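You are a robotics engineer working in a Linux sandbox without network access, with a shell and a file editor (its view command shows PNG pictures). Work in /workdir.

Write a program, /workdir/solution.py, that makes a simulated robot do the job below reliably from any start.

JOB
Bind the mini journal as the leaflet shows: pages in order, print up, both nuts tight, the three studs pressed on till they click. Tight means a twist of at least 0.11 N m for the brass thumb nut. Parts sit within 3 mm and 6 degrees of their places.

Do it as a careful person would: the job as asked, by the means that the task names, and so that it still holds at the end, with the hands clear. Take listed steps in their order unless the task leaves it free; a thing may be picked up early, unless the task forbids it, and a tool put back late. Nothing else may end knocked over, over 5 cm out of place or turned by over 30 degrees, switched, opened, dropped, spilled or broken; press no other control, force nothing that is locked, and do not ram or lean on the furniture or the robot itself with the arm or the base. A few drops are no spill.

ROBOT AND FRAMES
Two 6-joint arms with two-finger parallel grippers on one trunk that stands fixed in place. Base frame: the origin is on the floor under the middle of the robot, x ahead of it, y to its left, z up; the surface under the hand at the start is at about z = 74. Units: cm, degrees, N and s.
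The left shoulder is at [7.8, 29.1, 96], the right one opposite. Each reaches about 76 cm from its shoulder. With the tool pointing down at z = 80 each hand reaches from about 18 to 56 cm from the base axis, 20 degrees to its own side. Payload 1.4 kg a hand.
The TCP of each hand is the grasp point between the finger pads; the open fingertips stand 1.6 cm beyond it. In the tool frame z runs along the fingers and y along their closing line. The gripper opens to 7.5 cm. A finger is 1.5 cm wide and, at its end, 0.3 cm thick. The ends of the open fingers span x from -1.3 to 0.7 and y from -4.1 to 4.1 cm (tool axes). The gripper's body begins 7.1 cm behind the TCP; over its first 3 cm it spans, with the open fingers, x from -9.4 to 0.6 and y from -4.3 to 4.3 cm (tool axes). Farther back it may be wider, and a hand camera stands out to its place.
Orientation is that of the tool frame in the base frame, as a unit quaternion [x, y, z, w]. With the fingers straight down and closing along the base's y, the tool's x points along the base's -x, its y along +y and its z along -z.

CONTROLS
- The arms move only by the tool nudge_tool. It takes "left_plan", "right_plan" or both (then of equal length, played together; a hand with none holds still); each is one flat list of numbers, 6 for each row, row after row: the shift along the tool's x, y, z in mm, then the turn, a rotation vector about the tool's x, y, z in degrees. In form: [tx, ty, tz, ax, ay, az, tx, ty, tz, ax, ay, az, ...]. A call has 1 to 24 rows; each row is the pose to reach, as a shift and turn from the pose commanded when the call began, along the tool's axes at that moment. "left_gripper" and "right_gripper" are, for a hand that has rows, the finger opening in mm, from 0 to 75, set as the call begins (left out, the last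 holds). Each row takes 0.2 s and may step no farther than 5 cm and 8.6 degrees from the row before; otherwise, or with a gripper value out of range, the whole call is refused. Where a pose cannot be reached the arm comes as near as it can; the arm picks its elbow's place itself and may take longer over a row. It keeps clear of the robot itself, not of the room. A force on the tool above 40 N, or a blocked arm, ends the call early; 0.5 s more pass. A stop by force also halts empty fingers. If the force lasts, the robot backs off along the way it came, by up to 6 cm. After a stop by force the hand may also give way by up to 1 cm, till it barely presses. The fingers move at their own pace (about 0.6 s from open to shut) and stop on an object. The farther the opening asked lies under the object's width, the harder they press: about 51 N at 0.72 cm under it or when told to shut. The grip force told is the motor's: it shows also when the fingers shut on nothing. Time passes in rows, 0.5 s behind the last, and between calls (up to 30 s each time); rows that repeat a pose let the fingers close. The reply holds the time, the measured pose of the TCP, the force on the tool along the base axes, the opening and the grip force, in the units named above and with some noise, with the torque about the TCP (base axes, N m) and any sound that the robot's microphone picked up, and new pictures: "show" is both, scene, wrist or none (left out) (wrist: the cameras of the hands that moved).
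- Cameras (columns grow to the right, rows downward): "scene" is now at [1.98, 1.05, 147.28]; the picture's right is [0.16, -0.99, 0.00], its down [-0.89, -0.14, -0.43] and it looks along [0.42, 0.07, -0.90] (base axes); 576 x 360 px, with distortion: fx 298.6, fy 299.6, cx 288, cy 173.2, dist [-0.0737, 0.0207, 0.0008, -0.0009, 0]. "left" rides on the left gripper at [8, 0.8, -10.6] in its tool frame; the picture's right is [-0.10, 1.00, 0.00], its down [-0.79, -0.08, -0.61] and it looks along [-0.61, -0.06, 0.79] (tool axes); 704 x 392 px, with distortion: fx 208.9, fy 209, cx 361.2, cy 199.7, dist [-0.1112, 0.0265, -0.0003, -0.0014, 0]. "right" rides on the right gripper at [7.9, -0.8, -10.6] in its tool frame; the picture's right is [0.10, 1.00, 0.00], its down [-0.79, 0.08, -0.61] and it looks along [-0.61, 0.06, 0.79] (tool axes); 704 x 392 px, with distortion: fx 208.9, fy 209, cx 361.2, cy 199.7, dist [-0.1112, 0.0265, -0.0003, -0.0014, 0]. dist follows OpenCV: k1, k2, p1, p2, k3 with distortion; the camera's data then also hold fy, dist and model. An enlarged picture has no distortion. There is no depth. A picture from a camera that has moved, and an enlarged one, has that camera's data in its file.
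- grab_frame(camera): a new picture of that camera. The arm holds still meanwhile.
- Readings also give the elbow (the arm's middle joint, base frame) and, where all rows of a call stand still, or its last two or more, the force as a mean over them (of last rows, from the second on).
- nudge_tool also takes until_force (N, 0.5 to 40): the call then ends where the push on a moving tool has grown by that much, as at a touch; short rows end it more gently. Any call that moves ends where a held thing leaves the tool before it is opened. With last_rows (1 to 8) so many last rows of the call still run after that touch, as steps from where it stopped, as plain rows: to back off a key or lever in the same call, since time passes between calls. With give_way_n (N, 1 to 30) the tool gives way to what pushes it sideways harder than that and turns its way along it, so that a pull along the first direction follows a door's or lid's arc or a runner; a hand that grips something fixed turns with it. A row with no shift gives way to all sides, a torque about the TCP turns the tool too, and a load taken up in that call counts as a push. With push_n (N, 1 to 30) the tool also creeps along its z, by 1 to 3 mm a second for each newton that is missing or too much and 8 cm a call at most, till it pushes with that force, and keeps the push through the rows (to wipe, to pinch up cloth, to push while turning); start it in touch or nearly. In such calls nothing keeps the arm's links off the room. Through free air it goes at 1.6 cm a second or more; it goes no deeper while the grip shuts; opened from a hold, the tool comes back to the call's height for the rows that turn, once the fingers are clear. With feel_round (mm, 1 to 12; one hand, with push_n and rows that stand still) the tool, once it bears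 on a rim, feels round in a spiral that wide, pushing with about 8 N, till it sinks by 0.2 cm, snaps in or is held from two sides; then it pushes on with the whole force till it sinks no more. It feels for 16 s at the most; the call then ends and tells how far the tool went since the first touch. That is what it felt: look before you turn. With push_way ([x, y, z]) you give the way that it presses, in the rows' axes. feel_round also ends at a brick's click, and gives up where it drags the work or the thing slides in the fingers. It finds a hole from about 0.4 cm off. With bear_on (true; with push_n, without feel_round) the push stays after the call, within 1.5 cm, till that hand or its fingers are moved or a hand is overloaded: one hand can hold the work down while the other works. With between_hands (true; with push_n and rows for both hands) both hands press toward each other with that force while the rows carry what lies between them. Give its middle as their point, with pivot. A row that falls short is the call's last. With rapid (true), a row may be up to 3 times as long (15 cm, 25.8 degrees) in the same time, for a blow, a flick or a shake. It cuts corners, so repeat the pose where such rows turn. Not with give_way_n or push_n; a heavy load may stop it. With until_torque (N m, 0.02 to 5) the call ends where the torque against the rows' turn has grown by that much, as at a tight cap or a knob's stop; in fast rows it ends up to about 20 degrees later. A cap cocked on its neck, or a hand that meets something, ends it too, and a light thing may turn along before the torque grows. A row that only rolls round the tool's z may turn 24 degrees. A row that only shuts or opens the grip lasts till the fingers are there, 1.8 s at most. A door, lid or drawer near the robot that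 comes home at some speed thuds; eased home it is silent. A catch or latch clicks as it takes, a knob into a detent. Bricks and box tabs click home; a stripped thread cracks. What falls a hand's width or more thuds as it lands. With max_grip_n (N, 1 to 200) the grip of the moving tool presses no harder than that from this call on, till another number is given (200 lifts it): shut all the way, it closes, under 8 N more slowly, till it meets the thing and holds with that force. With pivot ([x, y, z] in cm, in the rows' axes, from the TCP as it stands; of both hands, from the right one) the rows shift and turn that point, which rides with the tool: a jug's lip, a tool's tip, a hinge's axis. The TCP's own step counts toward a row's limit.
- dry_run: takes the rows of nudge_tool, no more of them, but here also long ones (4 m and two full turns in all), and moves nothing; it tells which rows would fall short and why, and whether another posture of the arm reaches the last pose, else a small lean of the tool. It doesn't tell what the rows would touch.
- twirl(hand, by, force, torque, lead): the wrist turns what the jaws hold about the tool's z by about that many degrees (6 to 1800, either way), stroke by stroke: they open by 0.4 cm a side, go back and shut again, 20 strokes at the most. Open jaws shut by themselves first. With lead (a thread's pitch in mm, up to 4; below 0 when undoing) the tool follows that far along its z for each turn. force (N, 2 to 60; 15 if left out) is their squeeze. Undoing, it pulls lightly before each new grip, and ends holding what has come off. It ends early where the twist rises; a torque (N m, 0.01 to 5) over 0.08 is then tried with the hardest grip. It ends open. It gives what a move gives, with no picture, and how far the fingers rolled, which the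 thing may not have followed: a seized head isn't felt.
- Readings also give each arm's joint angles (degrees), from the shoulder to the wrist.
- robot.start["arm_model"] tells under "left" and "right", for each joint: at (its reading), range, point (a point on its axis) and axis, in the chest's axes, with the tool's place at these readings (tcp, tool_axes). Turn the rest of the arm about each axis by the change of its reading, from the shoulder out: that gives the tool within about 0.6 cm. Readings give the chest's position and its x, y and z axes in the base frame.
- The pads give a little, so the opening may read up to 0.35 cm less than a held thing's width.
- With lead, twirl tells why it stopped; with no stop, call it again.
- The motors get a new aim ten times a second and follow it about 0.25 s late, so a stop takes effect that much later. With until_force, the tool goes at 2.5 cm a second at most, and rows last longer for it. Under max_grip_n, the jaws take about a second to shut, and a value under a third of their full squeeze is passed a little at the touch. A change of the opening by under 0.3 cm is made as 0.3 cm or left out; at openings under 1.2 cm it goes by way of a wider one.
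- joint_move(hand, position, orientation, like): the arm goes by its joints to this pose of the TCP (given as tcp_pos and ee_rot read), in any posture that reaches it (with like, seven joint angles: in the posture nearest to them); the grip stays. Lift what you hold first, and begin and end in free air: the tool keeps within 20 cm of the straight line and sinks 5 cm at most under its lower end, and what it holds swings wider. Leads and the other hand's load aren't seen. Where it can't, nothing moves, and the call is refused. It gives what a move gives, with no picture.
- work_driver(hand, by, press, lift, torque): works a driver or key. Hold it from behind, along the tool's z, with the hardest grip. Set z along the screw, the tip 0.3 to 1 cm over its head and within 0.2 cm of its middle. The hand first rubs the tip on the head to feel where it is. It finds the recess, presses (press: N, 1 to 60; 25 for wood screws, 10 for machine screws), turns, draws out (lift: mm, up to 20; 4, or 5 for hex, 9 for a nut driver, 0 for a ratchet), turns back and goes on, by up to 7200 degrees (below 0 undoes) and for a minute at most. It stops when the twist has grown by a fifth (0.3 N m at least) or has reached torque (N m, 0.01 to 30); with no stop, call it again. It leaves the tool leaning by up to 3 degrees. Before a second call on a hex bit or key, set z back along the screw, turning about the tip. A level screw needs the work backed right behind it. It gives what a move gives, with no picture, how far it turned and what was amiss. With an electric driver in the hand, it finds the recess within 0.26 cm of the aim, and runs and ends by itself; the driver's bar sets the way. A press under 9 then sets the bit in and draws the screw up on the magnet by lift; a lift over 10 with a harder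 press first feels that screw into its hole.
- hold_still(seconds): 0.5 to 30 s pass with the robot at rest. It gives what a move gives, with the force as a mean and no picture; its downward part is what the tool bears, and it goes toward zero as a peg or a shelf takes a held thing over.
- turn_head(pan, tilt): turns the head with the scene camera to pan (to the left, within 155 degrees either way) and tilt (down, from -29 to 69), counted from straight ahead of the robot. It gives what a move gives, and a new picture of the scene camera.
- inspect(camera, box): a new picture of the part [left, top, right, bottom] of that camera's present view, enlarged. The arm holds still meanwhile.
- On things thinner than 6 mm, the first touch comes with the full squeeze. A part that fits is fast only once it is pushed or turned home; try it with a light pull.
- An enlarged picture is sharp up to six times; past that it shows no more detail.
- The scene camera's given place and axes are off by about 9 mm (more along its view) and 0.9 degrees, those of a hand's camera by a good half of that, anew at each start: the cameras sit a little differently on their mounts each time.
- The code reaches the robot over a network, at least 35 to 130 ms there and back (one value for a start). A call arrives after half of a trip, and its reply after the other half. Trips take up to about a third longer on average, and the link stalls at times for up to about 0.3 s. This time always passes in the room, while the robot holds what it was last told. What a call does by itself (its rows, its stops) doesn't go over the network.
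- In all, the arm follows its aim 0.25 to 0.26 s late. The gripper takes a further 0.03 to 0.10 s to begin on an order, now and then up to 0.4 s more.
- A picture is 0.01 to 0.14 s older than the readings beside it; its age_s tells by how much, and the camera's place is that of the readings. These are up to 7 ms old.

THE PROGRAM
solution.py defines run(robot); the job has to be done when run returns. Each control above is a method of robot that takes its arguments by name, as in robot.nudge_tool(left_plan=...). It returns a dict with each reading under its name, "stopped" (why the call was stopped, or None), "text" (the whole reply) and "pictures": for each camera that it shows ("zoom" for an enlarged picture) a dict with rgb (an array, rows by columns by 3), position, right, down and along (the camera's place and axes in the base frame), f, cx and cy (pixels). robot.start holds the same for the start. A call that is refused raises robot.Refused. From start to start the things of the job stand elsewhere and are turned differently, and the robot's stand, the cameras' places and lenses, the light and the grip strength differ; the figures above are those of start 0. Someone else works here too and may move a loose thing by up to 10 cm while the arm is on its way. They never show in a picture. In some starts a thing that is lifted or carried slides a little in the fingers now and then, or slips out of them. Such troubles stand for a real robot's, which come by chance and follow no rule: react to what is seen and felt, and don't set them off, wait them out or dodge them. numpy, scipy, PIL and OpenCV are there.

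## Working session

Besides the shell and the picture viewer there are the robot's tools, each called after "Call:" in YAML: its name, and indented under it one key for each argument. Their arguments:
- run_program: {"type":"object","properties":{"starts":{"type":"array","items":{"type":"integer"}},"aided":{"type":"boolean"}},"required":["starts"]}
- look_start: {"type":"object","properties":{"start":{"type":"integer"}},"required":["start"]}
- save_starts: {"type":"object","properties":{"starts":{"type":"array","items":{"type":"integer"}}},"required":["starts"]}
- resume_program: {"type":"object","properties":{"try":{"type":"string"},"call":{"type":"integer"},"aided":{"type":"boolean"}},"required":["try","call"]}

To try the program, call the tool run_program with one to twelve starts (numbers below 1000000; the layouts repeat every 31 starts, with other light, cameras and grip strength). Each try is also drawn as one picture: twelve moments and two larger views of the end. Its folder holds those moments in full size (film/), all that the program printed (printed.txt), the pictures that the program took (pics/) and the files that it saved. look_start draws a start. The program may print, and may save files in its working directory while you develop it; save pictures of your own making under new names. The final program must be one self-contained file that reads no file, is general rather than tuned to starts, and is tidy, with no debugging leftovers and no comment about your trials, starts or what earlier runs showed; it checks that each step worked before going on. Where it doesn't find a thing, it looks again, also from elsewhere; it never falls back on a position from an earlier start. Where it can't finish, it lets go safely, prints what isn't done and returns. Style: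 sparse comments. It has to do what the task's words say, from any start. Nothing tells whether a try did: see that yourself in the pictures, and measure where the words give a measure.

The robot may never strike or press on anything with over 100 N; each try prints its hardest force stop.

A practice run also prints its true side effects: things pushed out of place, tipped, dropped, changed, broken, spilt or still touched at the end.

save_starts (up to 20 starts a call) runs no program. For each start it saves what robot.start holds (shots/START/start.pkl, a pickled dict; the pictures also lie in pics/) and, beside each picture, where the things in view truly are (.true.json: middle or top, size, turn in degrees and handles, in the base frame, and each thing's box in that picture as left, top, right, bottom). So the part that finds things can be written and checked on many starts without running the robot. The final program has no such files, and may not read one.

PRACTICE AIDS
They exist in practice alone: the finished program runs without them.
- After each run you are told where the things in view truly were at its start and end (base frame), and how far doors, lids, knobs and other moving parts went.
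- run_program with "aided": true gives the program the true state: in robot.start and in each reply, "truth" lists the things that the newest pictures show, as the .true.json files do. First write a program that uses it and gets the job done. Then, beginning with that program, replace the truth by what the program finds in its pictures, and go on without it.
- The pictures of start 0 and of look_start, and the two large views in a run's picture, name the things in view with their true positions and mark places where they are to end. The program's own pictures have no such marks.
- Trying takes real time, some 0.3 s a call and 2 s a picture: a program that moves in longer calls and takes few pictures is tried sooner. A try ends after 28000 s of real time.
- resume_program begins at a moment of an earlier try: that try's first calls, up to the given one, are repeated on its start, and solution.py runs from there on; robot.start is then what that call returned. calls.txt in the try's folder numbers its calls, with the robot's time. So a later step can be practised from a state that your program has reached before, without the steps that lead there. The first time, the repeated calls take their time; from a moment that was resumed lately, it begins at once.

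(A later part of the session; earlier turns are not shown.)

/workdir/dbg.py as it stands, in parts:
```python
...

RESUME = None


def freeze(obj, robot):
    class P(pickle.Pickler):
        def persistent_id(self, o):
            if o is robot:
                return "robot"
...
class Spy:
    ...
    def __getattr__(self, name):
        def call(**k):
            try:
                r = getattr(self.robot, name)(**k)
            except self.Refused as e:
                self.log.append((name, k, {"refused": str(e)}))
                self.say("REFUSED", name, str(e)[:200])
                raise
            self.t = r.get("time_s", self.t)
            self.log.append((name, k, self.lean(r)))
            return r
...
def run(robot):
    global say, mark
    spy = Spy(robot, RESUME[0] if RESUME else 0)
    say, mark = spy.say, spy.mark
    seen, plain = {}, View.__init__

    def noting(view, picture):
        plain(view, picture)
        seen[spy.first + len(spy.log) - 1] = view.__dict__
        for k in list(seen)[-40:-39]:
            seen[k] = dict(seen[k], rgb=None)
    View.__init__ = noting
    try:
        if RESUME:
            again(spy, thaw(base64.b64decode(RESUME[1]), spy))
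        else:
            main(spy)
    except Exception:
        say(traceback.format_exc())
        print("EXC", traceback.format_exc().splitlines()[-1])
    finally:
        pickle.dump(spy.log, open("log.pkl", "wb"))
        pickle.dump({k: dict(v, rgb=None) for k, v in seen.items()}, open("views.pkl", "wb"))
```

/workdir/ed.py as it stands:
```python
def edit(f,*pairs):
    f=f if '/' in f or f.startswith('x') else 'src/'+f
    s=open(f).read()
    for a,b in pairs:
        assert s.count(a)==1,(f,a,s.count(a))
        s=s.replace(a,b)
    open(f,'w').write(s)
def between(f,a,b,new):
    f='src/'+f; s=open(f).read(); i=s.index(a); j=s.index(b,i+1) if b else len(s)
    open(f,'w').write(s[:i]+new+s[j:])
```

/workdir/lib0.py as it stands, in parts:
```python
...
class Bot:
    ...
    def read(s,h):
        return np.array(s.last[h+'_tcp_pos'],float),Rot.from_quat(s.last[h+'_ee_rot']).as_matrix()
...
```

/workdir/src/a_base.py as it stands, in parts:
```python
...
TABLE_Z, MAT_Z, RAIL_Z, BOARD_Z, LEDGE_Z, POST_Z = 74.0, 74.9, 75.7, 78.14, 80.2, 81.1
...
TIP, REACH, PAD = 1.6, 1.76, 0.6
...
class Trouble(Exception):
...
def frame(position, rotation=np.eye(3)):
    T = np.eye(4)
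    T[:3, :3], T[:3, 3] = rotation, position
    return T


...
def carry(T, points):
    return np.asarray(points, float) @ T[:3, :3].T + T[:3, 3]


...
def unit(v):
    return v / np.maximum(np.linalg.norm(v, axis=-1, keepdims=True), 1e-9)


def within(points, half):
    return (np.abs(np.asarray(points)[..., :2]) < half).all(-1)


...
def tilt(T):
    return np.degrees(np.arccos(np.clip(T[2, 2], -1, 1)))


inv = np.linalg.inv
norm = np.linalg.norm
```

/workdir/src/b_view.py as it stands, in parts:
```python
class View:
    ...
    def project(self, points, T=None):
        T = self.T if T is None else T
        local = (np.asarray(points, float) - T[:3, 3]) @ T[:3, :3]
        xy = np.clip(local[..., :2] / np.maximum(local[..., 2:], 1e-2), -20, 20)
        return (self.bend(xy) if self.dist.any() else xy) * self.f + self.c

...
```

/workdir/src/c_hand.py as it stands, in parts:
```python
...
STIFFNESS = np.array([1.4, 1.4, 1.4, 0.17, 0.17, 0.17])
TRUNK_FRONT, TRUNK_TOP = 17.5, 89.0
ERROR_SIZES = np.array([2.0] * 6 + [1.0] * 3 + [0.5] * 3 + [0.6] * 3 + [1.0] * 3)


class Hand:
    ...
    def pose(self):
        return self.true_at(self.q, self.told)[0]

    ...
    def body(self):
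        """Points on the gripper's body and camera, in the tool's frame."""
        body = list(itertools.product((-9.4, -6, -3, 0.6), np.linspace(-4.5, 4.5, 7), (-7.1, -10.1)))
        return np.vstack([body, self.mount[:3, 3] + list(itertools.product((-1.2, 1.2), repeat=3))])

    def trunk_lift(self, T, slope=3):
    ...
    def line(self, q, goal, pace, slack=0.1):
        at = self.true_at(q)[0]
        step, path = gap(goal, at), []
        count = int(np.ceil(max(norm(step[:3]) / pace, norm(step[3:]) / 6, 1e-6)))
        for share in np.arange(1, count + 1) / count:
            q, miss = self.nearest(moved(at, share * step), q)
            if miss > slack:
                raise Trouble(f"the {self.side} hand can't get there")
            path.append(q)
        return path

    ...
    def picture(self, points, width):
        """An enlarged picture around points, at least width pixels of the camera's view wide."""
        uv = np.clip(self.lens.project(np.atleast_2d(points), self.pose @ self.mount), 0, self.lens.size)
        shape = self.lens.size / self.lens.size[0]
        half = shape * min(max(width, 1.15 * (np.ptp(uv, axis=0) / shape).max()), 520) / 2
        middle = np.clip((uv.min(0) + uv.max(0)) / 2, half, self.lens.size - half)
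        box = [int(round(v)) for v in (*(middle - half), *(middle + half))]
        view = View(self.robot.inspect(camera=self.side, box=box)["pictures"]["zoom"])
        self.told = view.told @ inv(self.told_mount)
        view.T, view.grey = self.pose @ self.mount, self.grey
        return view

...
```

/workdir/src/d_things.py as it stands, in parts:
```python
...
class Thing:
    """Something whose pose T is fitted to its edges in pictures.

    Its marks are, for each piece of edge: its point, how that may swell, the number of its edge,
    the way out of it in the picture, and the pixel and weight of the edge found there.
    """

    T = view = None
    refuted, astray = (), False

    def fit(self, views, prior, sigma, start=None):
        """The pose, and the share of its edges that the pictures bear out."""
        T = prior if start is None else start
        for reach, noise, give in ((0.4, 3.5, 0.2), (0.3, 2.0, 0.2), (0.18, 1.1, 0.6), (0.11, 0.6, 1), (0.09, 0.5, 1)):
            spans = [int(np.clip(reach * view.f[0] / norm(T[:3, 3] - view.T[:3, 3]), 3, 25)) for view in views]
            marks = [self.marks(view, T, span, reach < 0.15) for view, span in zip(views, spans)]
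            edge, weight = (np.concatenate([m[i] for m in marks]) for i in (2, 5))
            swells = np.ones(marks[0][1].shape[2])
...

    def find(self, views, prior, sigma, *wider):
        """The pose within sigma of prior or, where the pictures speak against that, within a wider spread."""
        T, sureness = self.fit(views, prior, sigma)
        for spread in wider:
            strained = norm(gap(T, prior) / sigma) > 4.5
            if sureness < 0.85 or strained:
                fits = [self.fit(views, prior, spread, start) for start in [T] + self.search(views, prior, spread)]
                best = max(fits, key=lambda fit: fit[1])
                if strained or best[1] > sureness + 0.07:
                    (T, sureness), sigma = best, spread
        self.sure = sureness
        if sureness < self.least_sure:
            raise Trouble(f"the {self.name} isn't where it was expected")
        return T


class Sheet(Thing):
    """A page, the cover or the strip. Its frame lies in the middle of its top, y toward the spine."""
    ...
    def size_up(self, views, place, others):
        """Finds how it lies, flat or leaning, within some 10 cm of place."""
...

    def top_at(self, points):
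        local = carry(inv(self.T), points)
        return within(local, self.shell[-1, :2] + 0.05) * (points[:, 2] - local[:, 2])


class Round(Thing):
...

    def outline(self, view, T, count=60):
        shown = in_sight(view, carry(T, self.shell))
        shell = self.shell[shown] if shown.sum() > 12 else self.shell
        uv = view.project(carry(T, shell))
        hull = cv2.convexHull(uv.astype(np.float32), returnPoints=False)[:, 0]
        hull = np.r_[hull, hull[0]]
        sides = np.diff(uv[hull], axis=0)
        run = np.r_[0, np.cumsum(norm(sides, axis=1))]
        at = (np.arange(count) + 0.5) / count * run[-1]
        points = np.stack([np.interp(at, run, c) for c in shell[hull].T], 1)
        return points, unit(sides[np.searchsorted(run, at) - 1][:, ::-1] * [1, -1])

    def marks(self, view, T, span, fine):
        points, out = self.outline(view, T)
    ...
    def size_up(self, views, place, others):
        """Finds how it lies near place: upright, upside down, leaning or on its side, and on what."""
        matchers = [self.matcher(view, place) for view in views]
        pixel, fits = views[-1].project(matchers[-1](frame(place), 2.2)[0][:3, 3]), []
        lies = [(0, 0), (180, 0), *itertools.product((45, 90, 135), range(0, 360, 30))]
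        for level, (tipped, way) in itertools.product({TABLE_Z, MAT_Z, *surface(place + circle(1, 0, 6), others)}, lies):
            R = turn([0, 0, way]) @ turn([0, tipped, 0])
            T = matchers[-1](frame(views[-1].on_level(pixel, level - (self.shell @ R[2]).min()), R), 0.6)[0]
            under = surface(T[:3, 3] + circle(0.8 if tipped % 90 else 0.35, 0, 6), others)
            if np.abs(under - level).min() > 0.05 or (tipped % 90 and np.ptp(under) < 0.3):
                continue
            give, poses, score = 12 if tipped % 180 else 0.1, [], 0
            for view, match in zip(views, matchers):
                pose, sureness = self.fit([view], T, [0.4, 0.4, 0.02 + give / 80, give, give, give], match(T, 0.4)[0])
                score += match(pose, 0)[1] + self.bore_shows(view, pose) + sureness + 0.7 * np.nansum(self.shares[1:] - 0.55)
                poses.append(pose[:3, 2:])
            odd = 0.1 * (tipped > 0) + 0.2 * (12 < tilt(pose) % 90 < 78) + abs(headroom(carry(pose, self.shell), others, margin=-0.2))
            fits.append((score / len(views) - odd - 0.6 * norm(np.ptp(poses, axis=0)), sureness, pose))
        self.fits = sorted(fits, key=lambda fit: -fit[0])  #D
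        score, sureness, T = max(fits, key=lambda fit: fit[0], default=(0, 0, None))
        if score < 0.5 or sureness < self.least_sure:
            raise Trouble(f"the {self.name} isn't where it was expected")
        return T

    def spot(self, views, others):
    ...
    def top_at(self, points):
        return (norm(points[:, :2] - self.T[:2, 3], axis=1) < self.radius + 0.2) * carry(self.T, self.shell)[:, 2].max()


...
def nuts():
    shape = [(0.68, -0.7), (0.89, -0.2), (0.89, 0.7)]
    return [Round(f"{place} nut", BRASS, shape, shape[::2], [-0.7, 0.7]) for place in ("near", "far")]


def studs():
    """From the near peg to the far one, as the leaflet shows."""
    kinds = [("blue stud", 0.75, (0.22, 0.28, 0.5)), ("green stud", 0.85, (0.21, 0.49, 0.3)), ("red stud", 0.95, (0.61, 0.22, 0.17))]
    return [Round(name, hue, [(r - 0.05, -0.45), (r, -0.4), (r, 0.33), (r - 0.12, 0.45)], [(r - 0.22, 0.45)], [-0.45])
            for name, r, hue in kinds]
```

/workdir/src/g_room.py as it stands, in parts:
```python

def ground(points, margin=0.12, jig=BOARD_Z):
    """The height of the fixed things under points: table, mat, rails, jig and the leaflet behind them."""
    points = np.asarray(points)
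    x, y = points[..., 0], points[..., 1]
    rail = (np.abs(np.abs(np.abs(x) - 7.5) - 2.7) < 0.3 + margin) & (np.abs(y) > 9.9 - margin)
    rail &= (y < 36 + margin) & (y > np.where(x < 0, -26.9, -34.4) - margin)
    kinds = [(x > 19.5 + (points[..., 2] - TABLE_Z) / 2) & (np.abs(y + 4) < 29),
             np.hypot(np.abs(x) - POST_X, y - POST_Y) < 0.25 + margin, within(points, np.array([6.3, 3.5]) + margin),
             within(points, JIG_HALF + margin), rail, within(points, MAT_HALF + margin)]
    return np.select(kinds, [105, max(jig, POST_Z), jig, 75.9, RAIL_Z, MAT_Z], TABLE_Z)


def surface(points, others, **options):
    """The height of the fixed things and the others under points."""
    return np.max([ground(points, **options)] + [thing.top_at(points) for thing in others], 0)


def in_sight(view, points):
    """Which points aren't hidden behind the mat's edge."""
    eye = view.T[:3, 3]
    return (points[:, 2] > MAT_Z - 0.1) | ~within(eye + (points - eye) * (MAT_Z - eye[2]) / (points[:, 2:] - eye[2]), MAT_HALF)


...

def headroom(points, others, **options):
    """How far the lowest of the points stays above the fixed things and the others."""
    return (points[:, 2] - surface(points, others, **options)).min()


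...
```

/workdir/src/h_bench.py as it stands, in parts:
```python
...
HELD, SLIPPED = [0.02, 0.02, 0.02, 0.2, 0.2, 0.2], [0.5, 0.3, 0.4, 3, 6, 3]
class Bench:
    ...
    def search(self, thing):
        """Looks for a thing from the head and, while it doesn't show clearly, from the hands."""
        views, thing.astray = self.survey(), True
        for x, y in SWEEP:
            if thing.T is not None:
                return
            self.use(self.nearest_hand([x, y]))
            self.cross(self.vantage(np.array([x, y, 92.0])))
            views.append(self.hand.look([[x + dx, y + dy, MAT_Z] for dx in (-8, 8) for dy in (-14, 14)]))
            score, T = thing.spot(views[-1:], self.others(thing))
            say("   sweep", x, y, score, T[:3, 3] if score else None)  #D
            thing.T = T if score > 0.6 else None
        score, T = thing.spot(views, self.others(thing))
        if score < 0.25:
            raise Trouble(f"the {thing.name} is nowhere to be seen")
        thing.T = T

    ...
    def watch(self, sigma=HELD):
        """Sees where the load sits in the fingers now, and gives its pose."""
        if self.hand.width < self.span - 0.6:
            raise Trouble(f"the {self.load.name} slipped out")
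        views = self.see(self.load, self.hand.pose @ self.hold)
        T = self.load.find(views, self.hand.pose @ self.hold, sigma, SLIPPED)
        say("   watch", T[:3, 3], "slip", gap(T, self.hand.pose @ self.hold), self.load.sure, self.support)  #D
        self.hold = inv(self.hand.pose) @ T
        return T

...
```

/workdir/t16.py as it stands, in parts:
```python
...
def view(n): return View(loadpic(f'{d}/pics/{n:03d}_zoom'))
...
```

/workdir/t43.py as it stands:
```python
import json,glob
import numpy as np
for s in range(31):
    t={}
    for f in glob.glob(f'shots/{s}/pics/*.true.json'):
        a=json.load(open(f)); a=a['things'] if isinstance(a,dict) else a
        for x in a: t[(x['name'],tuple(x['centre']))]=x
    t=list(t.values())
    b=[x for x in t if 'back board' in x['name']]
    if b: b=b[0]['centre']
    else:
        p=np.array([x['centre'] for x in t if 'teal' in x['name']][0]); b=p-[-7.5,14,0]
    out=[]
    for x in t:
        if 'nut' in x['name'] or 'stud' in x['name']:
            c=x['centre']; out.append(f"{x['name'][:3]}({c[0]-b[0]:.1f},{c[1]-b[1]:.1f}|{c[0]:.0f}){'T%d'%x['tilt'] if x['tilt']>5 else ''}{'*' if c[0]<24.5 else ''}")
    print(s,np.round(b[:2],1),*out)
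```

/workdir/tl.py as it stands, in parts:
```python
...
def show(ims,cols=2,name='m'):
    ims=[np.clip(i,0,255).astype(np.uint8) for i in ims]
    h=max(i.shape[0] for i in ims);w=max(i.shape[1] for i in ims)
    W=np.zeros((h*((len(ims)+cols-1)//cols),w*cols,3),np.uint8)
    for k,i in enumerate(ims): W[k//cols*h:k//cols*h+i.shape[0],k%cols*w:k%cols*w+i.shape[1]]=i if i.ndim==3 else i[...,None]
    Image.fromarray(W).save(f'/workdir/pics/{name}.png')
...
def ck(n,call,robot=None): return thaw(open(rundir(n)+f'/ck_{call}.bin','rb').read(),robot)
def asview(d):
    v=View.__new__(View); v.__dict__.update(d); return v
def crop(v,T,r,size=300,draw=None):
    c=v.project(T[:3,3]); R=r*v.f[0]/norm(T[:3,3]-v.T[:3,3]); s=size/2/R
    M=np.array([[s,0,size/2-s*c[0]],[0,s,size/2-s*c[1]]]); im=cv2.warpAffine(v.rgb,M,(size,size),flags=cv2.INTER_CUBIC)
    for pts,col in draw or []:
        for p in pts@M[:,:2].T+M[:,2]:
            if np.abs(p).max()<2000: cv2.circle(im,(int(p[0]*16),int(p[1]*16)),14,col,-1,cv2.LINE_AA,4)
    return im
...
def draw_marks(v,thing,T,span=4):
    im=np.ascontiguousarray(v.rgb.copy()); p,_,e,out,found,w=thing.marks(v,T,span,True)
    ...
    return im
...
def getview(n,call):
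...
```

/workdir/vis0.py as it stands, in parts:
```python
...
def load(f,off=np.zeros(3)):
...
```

View /workdir/runs/043_start3/film.png

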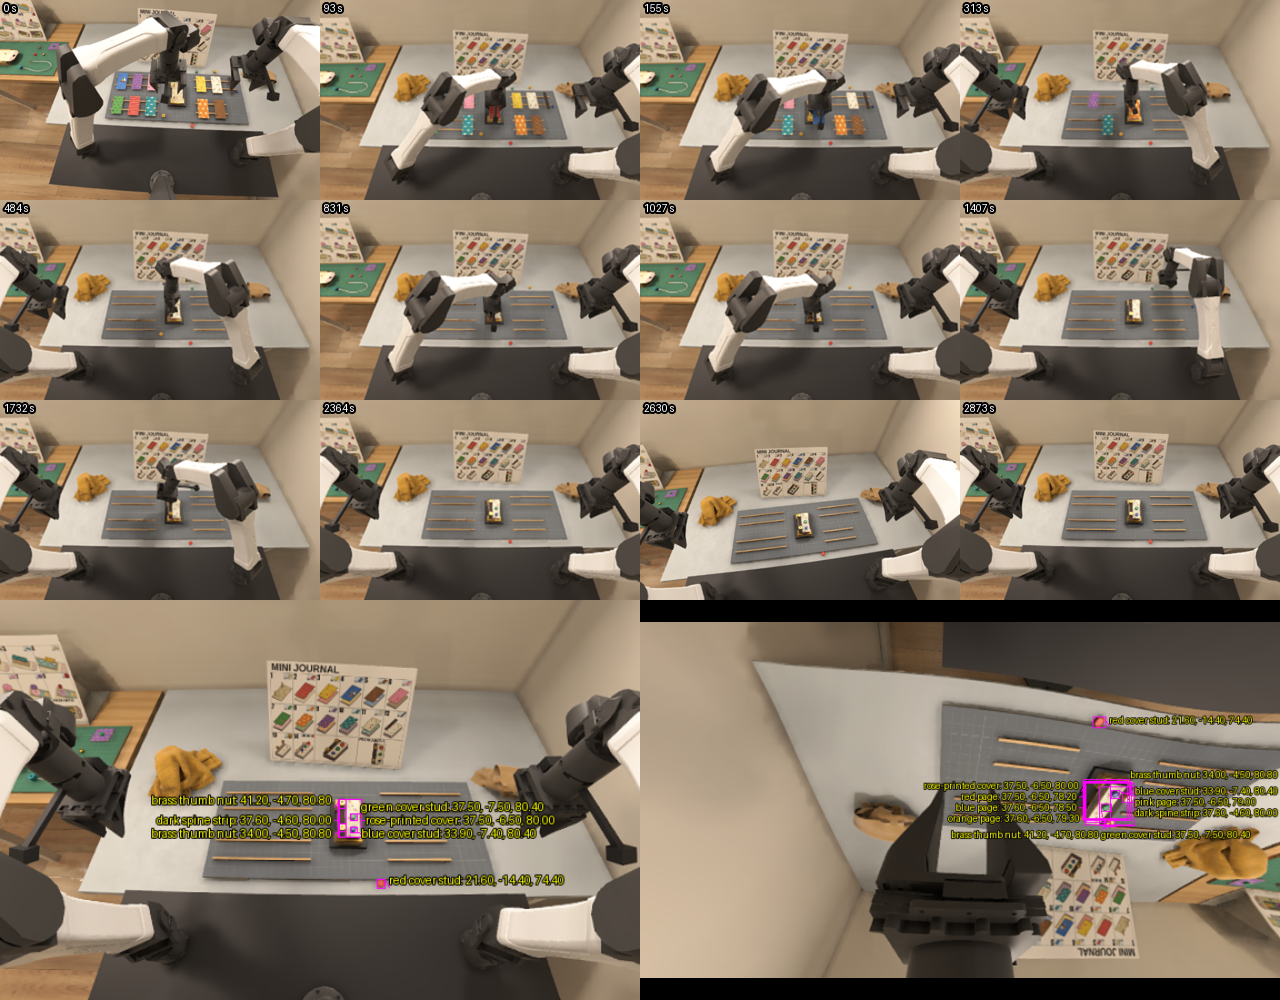

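```bash
cd /workdir && awk -F'[][ ]' '{ if ($2+0>=1599) print }' runs/043_start3/dbg.txt | cut -c1-150 | grep -v "watch" | head -24; echo; awk -F'[][ ]' '{ if ($2+0>=1880) print }' runs/043_start6/dbg.txt | cut -c1-150 | grep -v "watch\|line\|settled\|between" | tail -42
```

```text
[1599 2372]    lies [-15.81  -7.86  74.45] tilt 179.98 -46.07 [0.65, 0.35, 0.31] 0.63 19
[1599 2372] == red stud 14.5 right lean -30 yaw 350 cost 5.65 then 51 1 [ -3.08 -35.84] 1.9 1.6
[1605 2393]    lies [-15.9   -7.88  74.45] tilt 0.03 -157.44 [1.19, 0.62, 0.41] 0.83 26
[1605 2393] == red stud 5.19 left lean 35 yaw 190 cost 4.02 then 35 0 [-10.6    7.81] 1.9 1.6
[1611 2412] TROUBLE the red stud isn't where it was expected
[1620 2426]    spot near nut 0.26 [ 14.15 -42.81  74.7 ]
[1620 2426]    spot red stud 0.99 [-15.81  -7.83  74.45]
[1624 2435]    lies [-15.91  -7.88  74.45] tilt 0.01 141.38 [2.05, 1.43, 1.26] 0.83 38
[1624 2435] == red stud 5.19 left lean 35 yaw 190 cost 4.02 then 35 0 [-10.6    7.81] 1.9 1.6
[1631 2455]    lies [-15.85  -7.86  74.45] tilt 179.99 2.39 [0.7, 0.54, 0.48] 0.67 15
[1631 2455] == red stud 14.5 right lean -30 yaw 350 cost 5.65 then 51 1 [ -3.08 -35.84] 1.9 1.6
[1637 2476]    lies [-15.88  -7.88  74.45] tilt 0.02 -170.06 [1.06, 0.73, 0.57] 0.83 26
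[1637 2476] == red stud 5.19 left lean 35 yaw 190 cost 4.03 then 35 0 [-10.6    7.81] 1.9 1.6
[1643 2495]    lies [-15.84  -7.86  74.45] tilt 179.99 -11.5 [0.74, 0.7, 0.35] 0.7 15
[1643 2495] == red stud 14.5 right lean -30 yaw 350 cost 5.65 then 51 1 [ -3.08 -35.84] 1.9 1.6
[1649 2516]    lies [-15.89  -7.89  74.45] tilt 0.02 -161.53 [1.09, 0.76, 0.5] 0.88 26
[1649 2516] == red stud 5.19 left lean 35 yaw 190 cost 4.02 then 35 0 [-10.6    7.81] 1.9 1.6
[1655 2536]    lies [-15.83  -7.86  74.45] tilt 179.99 46.43 [0.71, 0.31, 0.23] 0.62 16
[1655 2536] == red stud 14.5 right lean -30 yaw 350 cost 5.65 then 51 1 [ -3.08 -35.84] 1.9 1.6
[1661 2557]    lies [-15.89  -7.88  74.45] tilt 0.02 -162.92 [1.06, 0.65, 0.44] 0.88 25
[1661 2557] == red stud 5.19 left lean 35 yaw 190 cost 4.02 then 35 0 [-10.6    7.81] 1.9 1.6
[1667 2576]    lies [-15.82  -7.86  74.45] tilt 179.99 -47.86 [0.66, 0.62, 0.48] 0.63 15
[1667 2576] == red stud 14.5 right lean -30 yaw 350 cost 5.65 then 51 1 [ -3.08 -35.84] 1.9 1.6
[1673 2596]    lies [-15.88  -7.89  74.45] tilt 0.02 -165.47 [1.1, 0.61, 0.45] 0.83 26

[2136 3413]    press 16 [-0.2, 0.2, 14.5] [-3.54 -0.44 81.61] snap None
[2141 3417]    sits [ 0.05  0.04  0.01 -0.24  0.14 -0.  ] 0.67 93
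[2141 3417] DONE blue stud
[2141 3417] CHECKPOINT 2141
[2144 3421]    lies [-8.96 -7.18 75.35] tilt 0.01 -8.24 [1.93, 1.09, 1.04] 0.87 93
[2144 3421] == green stud -0.52 right lean 15 yaw 30 cost 1.48 then None 0 None 1.7 1.6
[2148 3439]    lies [-8.99 -7.18 75.35] tilt 0.02 26.34 [1.94, 0.95, 0.9] 0.75 92
[2158 3448]    pin [-0.16 -0.92 80.14] [-0.13  0.11] 0.97
[2204 3484]    dip [-0.01  0.19  0.01] 0.68 [-1.1, -1.1, -0.5]
[2215 3492]    dip [-0.07 -0.02 -0.21] 1.38 [-0.9, -0.7, -0.7]
[2216 3493]    press 8 [0.5, -0.9, 6.7] [-0.32 -1.15 81.82] None None
[2217 3495]    press 12 [0.5, 0.5, 9.8] [-0.36 -1.13 81.74] None None
[2218 3496]    press 16 [0.2, 0.7, 13.5] [-0.38 -1.18 81.65] None None
[2219 3498]    press 20 [0.7, -0.3, 17.3] [-0.44 -1.16 81.49] snap None
[2224 3502]    sits [ 0.02 -0.01  0.01 -0.29  0.35 -0.  ] 0.67 128
[2224 3502] DONE green stud
[2224 3502] CHECKPOINT 2224
[2227 3505]    lies [ 16.94 -14.22  74.45] tilt 0.01 -106.93 [2.19, 1.4, 1.33] 0.82 20
[2227 3505] == red stud 1.0 right lean 35 yaw 10 cost 1.81 then None 0 None 1.9 1.6
[2231 3522]    lies [ 16.89 -14.23  74.45] tilt 0.01 -167.38 [1.62, 0.86, 0.64] 0.57 16
[2234 3525] TROUBLE the red stud isn't where it was expected
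[2237 3528] == red stud 1.01 right lean 35 yaw 10 cost 1.79 then None 0 None 1.9 1.6
[2241 3543]    lies [ 16.85 -14.22  74.45] tilt 0.01 -26.06 [1.19, 0.68, 0.59] 0.52 15
[2253 3554]    pin [ 3.48 -1.14 80.14] [-0.09 -0.12] 0.75
[2300 3591]    dip [-0.08  0.13  0.09] 1.3 [2.2, 1.5, 1.5]
[2318 3606]    dip [0.1  0.09 0.08] 1.16 [-0.9, -1.2, 1.7]
[2368 3646]    dip [0.14 0.27 0.09] 1.84 [-0.1, -1.7, 2.1]
[2382 3658]    dip [0.11 0.11 0.1 ] 1.54 [-1.9, -0.8, 1.4]
[2383 3659] TROUBLE the red stud doesn't go onto the peg
[2391 3668]    set down [ -8.44 -17.8   75.46] 0.67 [ 0.38  0.11  0.03  0.44 -0.76  0.21]
[2396 3674]    lies [ -8.14 -17.68  75.35] tilt 0.01 132.39 [2.36, 1.3, 1.29] 0.98 121
[2396 3674] == red stud -0.46 right lean 20 yaw 20 cost 1.54 then None 0 None 1.9 1.6
[2400 3686]    lies [ -8.14 -17.69  75.35] tilt 0.01 16.36 [2.23, 1.14, 0.76] 0.78 93
[2412 3697]    pin [ 3.45 -1.22 80.14] [-0.12 -0.2 ] 0.78
[2454 3728]    dip [-0.19  0.03  0.05] 1.12 [-1.6, -1.2, 2.1]
[2506 3771]    dip [-0.05 -0.06 -0.24] 1.4 [3.8, 2.6, 1.5]
[2507 3772]    press 8 [-1.8, -1.0, 5.1] [ 3.48 -1.59 81.82] None None
[2508 3774]    press 12 [-0.3, 0.4, 11.2] [ 3.45 -1.61 81.74] None None
[2509 3775]    press 16 [1.1, -0.5, 13.8] [ 3.41 -1.7  81.64] None None
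[2510 3776]    press 20 [1.4, 0.9, 18.0] [ 3.33 -1.65 81.49] snap None
[2515 3780]    sits [-0.    0.01  0.01 -0.36  0.05 -0.  ] 0.75 88
[2515 3780] DONE red stud
```

```bash
cd /workdir && grep -h "TROUBLE" runs/043_start{6,14}/dbg.txt | cut -d']' -f2 | sed 's/row [0-9]*//' | sort | uniq -c; grep -h "between" runs/043_start*/dbg.txt | awk '{print $(NF-1)}' | sort -n | tr '\n' ' '; cat > t42.py <<'E'
exec(open('tl.py').read())
say=print
b=ck('43_3',1096)
ims=[]
for run,call,name,T in (('43_6',2231,2,[16.89,-14.23,74.45]),('43_6',2234,2,[16.89,-14.23,74.45]),('43_6',2241,2,[16.85,-14.22,74.45]),('43_3',1531,1,[16.78,-12.4,74.45]),('43_3',1314,0,[2.25,-35.06,75.35]),('43_3',1631,2,[-15.9,-7.88,74.45])):
    v=getview(run,call); s=b.studs[name]
    P,sure=s.fit([v],frame(T),[0.2,0.2,0.03,1,1,1])
    print(call,P[:3,3],sure,s.shares)
    v2=asview(dict(v.__dict__,rgb=draw_marks(v,s,P,5)))
    ims.append(crop(v2,P,2.0,400))
show(ims,3)
E
python3 t42.py
```

```text
      1  TROUBLE the blue stud doesn't go onto the peg
      1  TROUBLE the blue stud doesn't sit on its pin
      2  TROUBLE the blue stud isn't where it was expected
      2  TROUBLE the far nut doesn't sit on its pin
     93  TROUBLE the left hand was stopped: stopped in  (left hand): the held thing left the tool; the commanded pose is now the measured one
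     21  TROUBLE the peg isn't where it was expected
      1  TROUBLE the red stud doesn't go onto the peg
      1  TROUBLE the red stud isn't where it was expected
      1  TROUBLE the right hand was stopped: stopped in  (right hand): the held thing left the tool; the commanded pose is now the measured one
0.38 0.38 0.4 0.4 0.42 0.42 0.42 0.43 0.43 0.43 0.45 0.47 0.47 0.47 0.47 0.47 0.47 0.48 0.48 0.48 0.48 0.48 0.48 0.5 0.5 0.5 0.52 0.53 0.53 0.53 0.53 0.53 0.53 0.53 0.55 0.55 0.55 0.57 0.57 0.57 0.58 0.58 0.58 0.63 0.75 0.77 0.82 0.83 0.83 0.83 0.85 2231 [ 16.85 -14.21  74.45] 0.5333333333333333 [0.53 0.3   nan  nan  nan  nan]
2234 [ 16.55 -14.32  74.43] 0.016666666666666666 [0.02 0.63  nan  nan  nan  nan]
2241 [ 16.85 -14.21  74.45] 0.5 [0.5  0.33  nan  nan  nan  nan]
1531 [ 16.75 -12.4   74.45] 0.4666666666666667 [0.47 0.25  nan  nan  nan  nan]
1314 [  2.24 -35.06  75.35] 0.4666666666666667 [0.47 0.46  nan  nan  nan  nan]
1631 [-15.81  -7.88  74.45] 0.5666666666666667 [0.57 0.03  nan  nan  nan  nan]
```

View /workdir/pics/m.png

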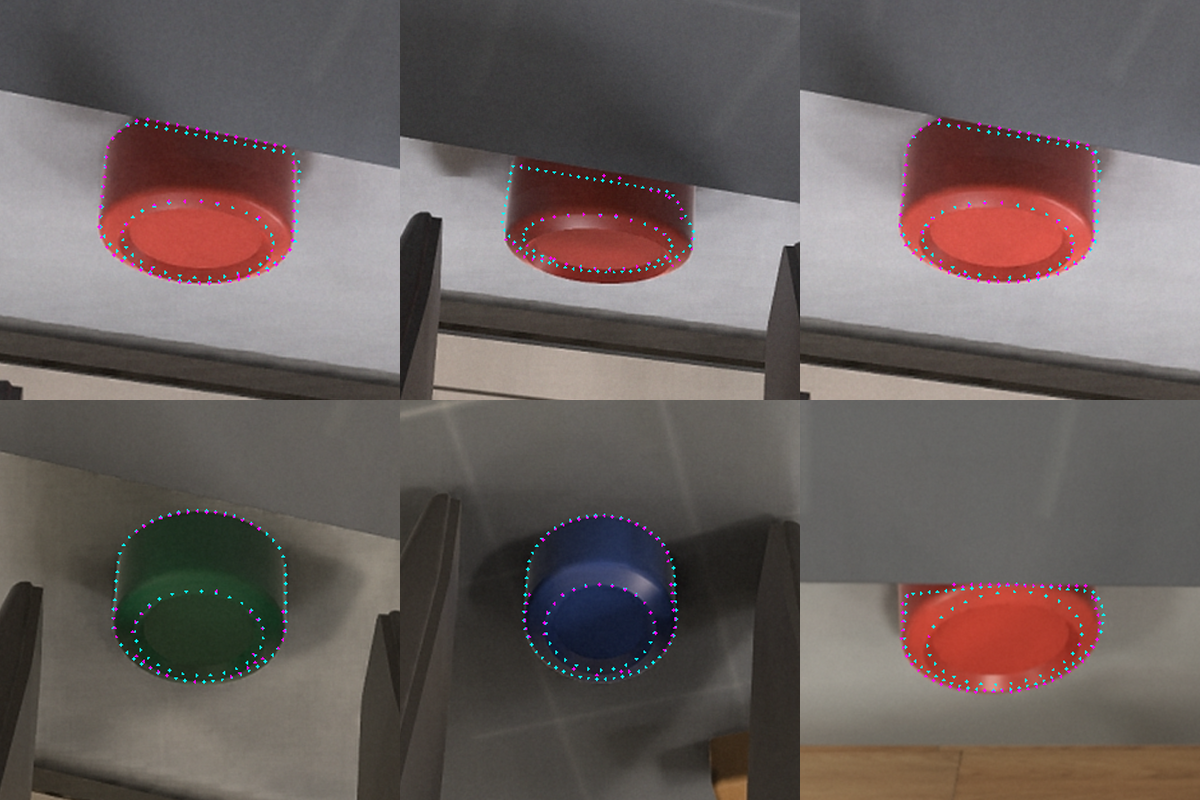

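```bash
cd /workdir && cp -r src src_043 && cat t34.py | head -50; ls t3*.py; cat t36.py
```

```text
exec(open('tl.py').read())
pics=pickle.load(open('pics36.pkl','rb')); ims=[]; rng=np.random.default_rng(0)
bad={('36_27',39),('36_27',54),('36_8',65),('36_8',70),('37_0',62),('37_0',65)}
groups={}
for a in pics:
    if (a['run'],a['call']) in bad or (a['run']=='37_10' and 'red' in a['name']): continue
    groups.setdefault((a['run'],a['name'],tuple(a['p'])),[]).append(a)
sc=[]
for g in groups.values():
    a=g[0]; part=nuts()[0] if 'nut' in a['name'] else [s for s in studs() if s.name.split()[0] in a['name']][0]
    vs=[getview(b['run'],b['call']) for b in g[:2]]; v=vs[-1]; p=np.array(a['p'])+np.r_[rng.normal(0,.4,2),0]
    try: T=part.size_up(vs,p,[])
    except Trouble: T=None
    fits=part.fits; s,su,F=fits[0]; e=tilt(F); off=F[:3,3]-a['p']
    rival=[f[0] for f in fits if f[2][:3,2]@F[:3,2]<.8]
    ok=T is not None and abs(e-a['tilt'])<20 and norm(off)<.45
    sc.append((s,su,s-max(rival+[0]),ok))
    if not ok or a['tilt']>20 or sc[-1][2]<.2:
        print(len(ims),'ok ' if ok else 'BAD',a['run'],a['call'],part.name,'true',a['tilt'],'lean',a['lean'],'got %.0f %.0f'%(e,heading(F[:3,2])),off,'%.2f %.2f margin %.2f'%sc[-1][:3])
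sc=np.array(sc); print(len(sc),sc[:,3].sum(),np.percentile(sc[sc[:,3]>0,:3],[0,5,50],axis=0))
t3.py
t30.py
t31.py
t32.py
t33.py
t34.py
t35.py
t36.py
t37.py
exec(open('tl.py').read())
L=pickle.load(open('layouts.pkl','rb'))
def fake(k):
    R=Replay('35_30'); b=Bench(R); red=[x for x in L[k] if x['name']=='red page'][0]
    o=np.round((np.array(red['centre'][:2])-[-7.5,23]-[2.5,3.5])/5)*5+[2.5,3.5]
    for h in b.hands: h.world=frame([-o[0],-o[1],0])
    for i,s in enumerate(b.sheets): s.T=frame([0,POST_Y-s.holes[0,1],b.level(i+1)])
    nn=iter(b.nuts)
    for x in L[k]:
        if 'nut' in x['name']: t=next(nn)
        elif 'stud' in x['name']: t=[s for s in b.studs if s.name.split()[0] in x['name']][0]
        else: continue
        p=np.array(x['centre'])-[*o,0]; t.T=frame(p,turn([0,x['tilt']*np.sign(p[0]),0]))
    return b,o
if __name__=='__main__':
  notes=[]
  def say(*a): notes.append(a)
  for k in map(int,sys.argv[1:]):
    b,o=fake(k); print('layout',k,o); t0=time.time()
    for i,t in enumerate(b.nuts+b.studs):
        seat=frame([(-3.6,3.6)[i],POST_Y,80.82] if i<2 else [3.6*(i-3),PEG_Y,80.41])
        if t.T is None: print('  missing',t.name); t.T=seat; continue
        seats=seat_ways(b,t,seat); line=f'  {t.name[:6]} {t.T[:2,3]} t{tilt(t.T):.0f}:'
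        for step in range(5):
            try: (_,h,lean,yaw,goal,w,ex),stop=part_route(b,t,seats)
            except Trouble as e: line+=' NOWAY'; break
            line+=f' {h.side[0]} l{lean} y{yaw-h.bearing(t.T[:3,3]):.0f} b{h.elbow(goal):.0f} c{notes[-1][9]:.1f} w{w:.1f}+{ex} low{lowest(goal)-t.T[2,3]:.2f}'
            if stop is None: line+=f' -> seat c{seats[h,lean][0]:.1f} y{seats[h,lean][1]:.0f} x{seats[h,lean][2]}'; break
            T=stop@inv(goal)@t.T; e=tilt(T); line+=f' -> l{notes[-1][11]} {stop[:2,3].round()} t{e:.0f} |'
            r=0 if e<50 else 90 if e<130 else 180
            t.T=frame([*T[:2,3],MAT_Z+(t.radius if r==90 else t.height/2)],turn([0,0,heading(T[:3,2])])@turn([0,r,0]))
        t.T=seat
        if i<2: h,g=stroke_plan(b,seat); line+=f' strokes {h.side[0]} l{180-tilt(g[0]):.0f} {5*len(g)-5}'
        if 'NOWAY' in line or '|' in line or len(sys.argv)<4: print(line)
    if len(sys.argv)<4: print('  %.0fs'%(time.time()-t0))
```

```bash
cd /workdir
cat > e1.py <<'E'
exec(open('ed.py').read())
edit('c_hand.py',
("        self.told = view.told @ inv(self.told_mount)\n","        self.told = frame(self.told[:3, 3], (view.told @ inv(self.told_mount))[:3, :3])\n"),
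('''        """Points on the gripper's body and camera, in the tool's frame."""
        body = list(itertools.product((-9.4, -6, -3, 0.6), np.linspace(-4.5, 4.5, 7), (-7.1, -10.1)))
        return np.vstack([body, self.mount[:3, 3] + list(itertools.product((-1.2, 1.2), repeat=3))])
''','''        """Points on the gripper's body and camera, in the tool's frame."""
        return np.vstack([BODY, self.mount[:3, 3] + list(itertools.product((-1.2, 1.2), repeat=3))])
'''),
("TRUNK_FRONT, TRUNK_TOP = 17.5, 89.0\n","""TRUNK_FRONT, TRUNK_TOP = 17.5, 89.0
BODY = np.array([*itertools.product((-9.4, -6, -3, 0.6), np.linspace(-4.5, 4.5, 7), (-7.1, -8.1, -9.1, -10.1)),
                 *[(-PAD - rise, y, REACH - rise) for rise in range(3, 9) for y in (-3, -1, 1, 3)]])
"""),
("norm(step[3:]) / 6, 1e-6","norm(step[3:]) / 7.6, 1e-6"),
)
edit('g_room.py',
('''def surface(points, others, **options):
    """The height of the fixed things and the others under points."""
    return np.max([ground(points, **options)] + [thing.top_at(points) for thing in others], 0)
''','''def surface(points, others, margin=0.12):
    """The height of the fixed things and the others, all widened by margin, under points."""
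    return np.max([ground(points, margin)] + [thing.top_at(points, margin) for thing in others], 0)
'''),
("def ground(points, margin=0.12, jig=BOARD_Z):","def ground(points, margin=0.12):"),
("[105, max(jig, POST_Z), jig, 75.9, RAIL_Z, MAT_Z]","[105, POST_Z, BOARD_Z, 75.9, RAIL_Z, MAT_Z]"),
("def headroom(points, others, **options):","def headroom(points, others, margin=0.12):"),
("surface(points, others, **options)).min()","surface(points, others, margin)).min()"),
)
edit('d_things.py',
('''    def top_at(self, points):
        local = carry(inv(self.T), points)
        return within(local, self.shell[-1, :2] + 0.05) * (points[:, 2] - local[:, 2])
''','''    def top_at(self, points, margin=0.0):
        local = carry(inv(self.T), points)
        return within(local, self.shell[-1, :2] + margin) * (points[:, 2] - local[:, 2])
'''),
('''    def top_at(self, points):
        return (norm(points[:, :2] - self.T[:2, 3], axis=1) < self.radius + 0.2) * carry(self.T, self.shell)[:, 2].max()
''','''    def top_at(self, points, margin=0.0):
        return (norm(points[:, :2] - self.T[:2, 3], axis=1) < self.radius + 0.1 + margin) * carry(self.T, self.shell)[:, 2].max()
'''),
('''    def outline(self, view, T, count=60):
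        shown = in_sight(view, carry(T, self.shell))
        shell = self.shell[shown] if shown.sum() > 12 else self.shell
        uv = view.project(carry(T, shell))
        hull = cv2.convexHull(uv.astype(np.float32), returnPoints=False)[:, 0]
        hull = np.r_[hull, hull[0]]
        sides = np.diff(uv[hull], axis=0)
        run = np.r_[0, np.cumsum(norm(sides, axis=1))]
        at = (np.arange(count) + 0.5) / count * run[-1]
        points = np.stack([np.interp(at, run, c) for c in shell[hull].T], 1)
        return points, unit(sides[np.searchsorted(run, at) - 1][:, ::-1] * [1, -1])
''','''    def outline(self, view, T, count=60):
        """Points on the part of its outline that is in sight, and the ways out of it in the picture."""
        uv = view.project(carry(T, self.shell))
        hull = cv2.convexHull(uv.astype(np.float32), returnPoints=False)[:, 0]
        hull = np.r_[hull, hull[0]]
        sides = np.diff(uv[hull], axis=0)
        run = np.r_[0, np.cumsum(norm(sides, axis=1))]
        at = (np.arange(count) + 0.5) / count * run[-1]
        points = np.stack([np.interp(at, run, c) for c in self.shell[hull].T], 1)
        shown = in_sight(view, carry(T, points))
        shown |= shown.sum() < 15
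        return points[shown], unit(sides[np.searchsorted(run, at) - 1][shown, ::-1] * [1, -1])
'''),
("    refuted, astray = (), False\n","    refuted, failed, astray, certain = (), (), False, False\n"),
('''    def find(self, views, prior, sigma, *wider):''','''    def find(self, views, prior, sigma, *wider, hidden=0.0):'''),
('''        """The pose within sigma of prior or, where the pictures speak against that, within a wider spread."""''',
 '''        """The pose within sigma of prior or, where the pictures speak against that, within a wider spread.

        hidden is the share of its edges that isn't expected to show.
        """'''),
("            if sureness < 0.85 or strained:","            if sureness < 0.85 * (1 - hidden) or strained:"),
("        if sureness < self.least_sure:\n            raise Trouble(f\"the {self.name} isn't where it was expected\")\n        return T\n\n\nclass Sheet",
 "        if sureness < self.least_sure * (1 - hidden):\n            raise Trouble(f\"the {self.name} isn't where it was expected\")\n        return T\n\n\nclass Sheet"),
('''        if score < 0.5 or sureness < self.least_sure:
            raise Trouble(f"the {self.name} isn't where it was expected")
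''','''        if score < 0.5 or sureness < self.least_sure:
            raise Trouble(f"the {self.name} isn't where it was expected")
        self.certain = all(rival < score - 0.6 for rival, _, pose in fits if pose[:3, 2] @ T[:3, 2] < 0.9)
'''),
)
edit('h_bench.py',
("T = self.load.find(views, self.hand.pose @ self.hold, sigma, SLIPPED)","T = self.load.find(views, self.hand.pose @ self.hold, sigma, SLIPPED, hidden=0.45 * isinstance(self.load, Round))"),
('''        if score < 0.25:
            raise Trouble(''','''        if score < 0.25:
            thing.refuted = ()
            raise Trouble('''),
)
edit('dbg.py',
("RESUME = None\n","RESUME = None\nLIMIT = globals().get('LIMIT', 1300)\n\n\nclass Enough(BaseException):\n    pass\n"),
("        def call(**k):\n","        def call(**k):\n            if len(self.log) > LIMIT:\n                raise Enough\n"),
("    except Exception:\n","    except Enough:\n        print('CALL LIMIT')\n    except Exception:\n"),
)
E
sed -i 's|"dbg.py"|"./dbg.py"|; s|edit(.dbg.py.,|edit("./dbg.py",|' e1.py && python3 e1.py && grep -n "jig=" src/*.py; time python3 t34.py 2>&1 | tail -22
```

```text
0 ok  36_1 78 green stud true 83 lean 25 got 85 0 [0.1  0.   0.04] 1.47 0.75 margin 0.15
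0 ok  36_17 50 blue stud true 49 lean 20 got 45 11 [ 0.09 -0.02 -0.01] 1.13 0.91 margin 0.03
0 ok  36_17 63 near nut true 90 lean 25 got 90 -3 [-0.01  0.    0.13] 1.95 0.76 margin 0.62
0 ok  36_27 59 near nut true 90 lean 15 got 91 9 [0.02 0.06 0.11] 2.33 0.82 margin 0.95
0 BAD 36_8 54 near nut true 0 lean 50 got 0 18 [-5.3  -2.19  0.9 ] 1.44 0.03 margin 0.10
0 ok  36_8 84 green stud true 180 lean 5 got 180 -2 [0.01 0.01 0.05] 1.66 0.73 margin 0.66
0 ok  37_0 59 red stud true 82 lean 5 got 81 -179 [0.04 0.04 0.03] 1.36 0.90 margin 0.27
0 ok  37_0 69 near nut true 90 lean 5 got 91 -1 [ 0.05 -0.01  0.1 ] 2.58 0.85 margin 1.31
0 ok  37_10 41 near nut true 180 lean 25 got 180 11 [-0.01 -0.19  0.  ] 2.33 0.77 margin 0.83
0 ok  37_23 30 blue stud true 84 lean 5 got 83 -180 [0.12 0.02 0.03] 1.40 0.78 margin 0.49
0 ok  37_25 48 near nut true 90 lean 5 got 91 -175 [-0.01  0.06  0.1 ] 2.56 0.88 margin 1.49
0 ok  37_30 29 blue stud true 180 lean 5 got 180 -56 [-0.    0.    0.05] 1.82 0.73 margin 0.53
53 52.0 [[1.13 0.57 0.03]
 [1.36 0.59 0.32]
 [1.94 0.77 0.86]]
real	1m4.631s
user	1m1.844s
sys	0m0.284s
```

```bash
cd /workdir && cat > t45.py <<'E'
exec(open('tl.py').read())
pics=pickle.load(open('pics36.pkl','rb'))
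g=[a for a in pics if a['run']=='36_8' and a['call'] in range(50,62) and 'nut' in a['name']]
print([(a['call'],a['p'],a['lean']) for a in g])
part=nuts()[0]; vs=[getview(a['run'],a['call']) for a in g[:2]]
try: part.size_up(vs,np.array(g[0]['p']),[])
except Trouble as e: print(e)
for f in part.fits[:5]: print(round(f[0],2),f[1],f[2][:3,3],tilt(f[2]))
ims=[]
for v in vs:
    P,s=part.fit([v],frame(g[0]['p']),[.3,.3,.02,.1,.1,.1]); print(P[:3,3],s,v.support,v.T[:3,3])
    ims.append(crop(asview(dict(v.__dict__,rgb=draw_marks(v,part,P,5))),P,2.5,400))
show(ims)
E
python3 t45.py
```

```text
[(54, array([ 16.3, -12.6,  74.7]), 50), (57, array([ 16.3, -12.6,  74.7]), 50)]
the near nut isn't where it was expected
1.27 0.1 [ 10.16 -15.29  76.02] 87.65251293238865
1.14 0.16666666666666666 [  9.34 -15.92  76.23] 129.45218401347398
1.04 0.16666666666666666 [  9.62 -15.76  76.06] 48.691544792558865
0.97 0.11666666666666667 [  9.95 -15.56  76.  ] 79.73623907605078
0.91 0.08333333333333333 [  9.51 -15.72  76.1 ] 131.99568843366973
[ 16.31 -12.59  74.7 ] 0.8571428571428571 0 [  2.47 -19.41  82.29]
[ 16.29 -12.62  74.7 ] 0.8333333333333334 0 [  2.41 -19.25  78.99]
```

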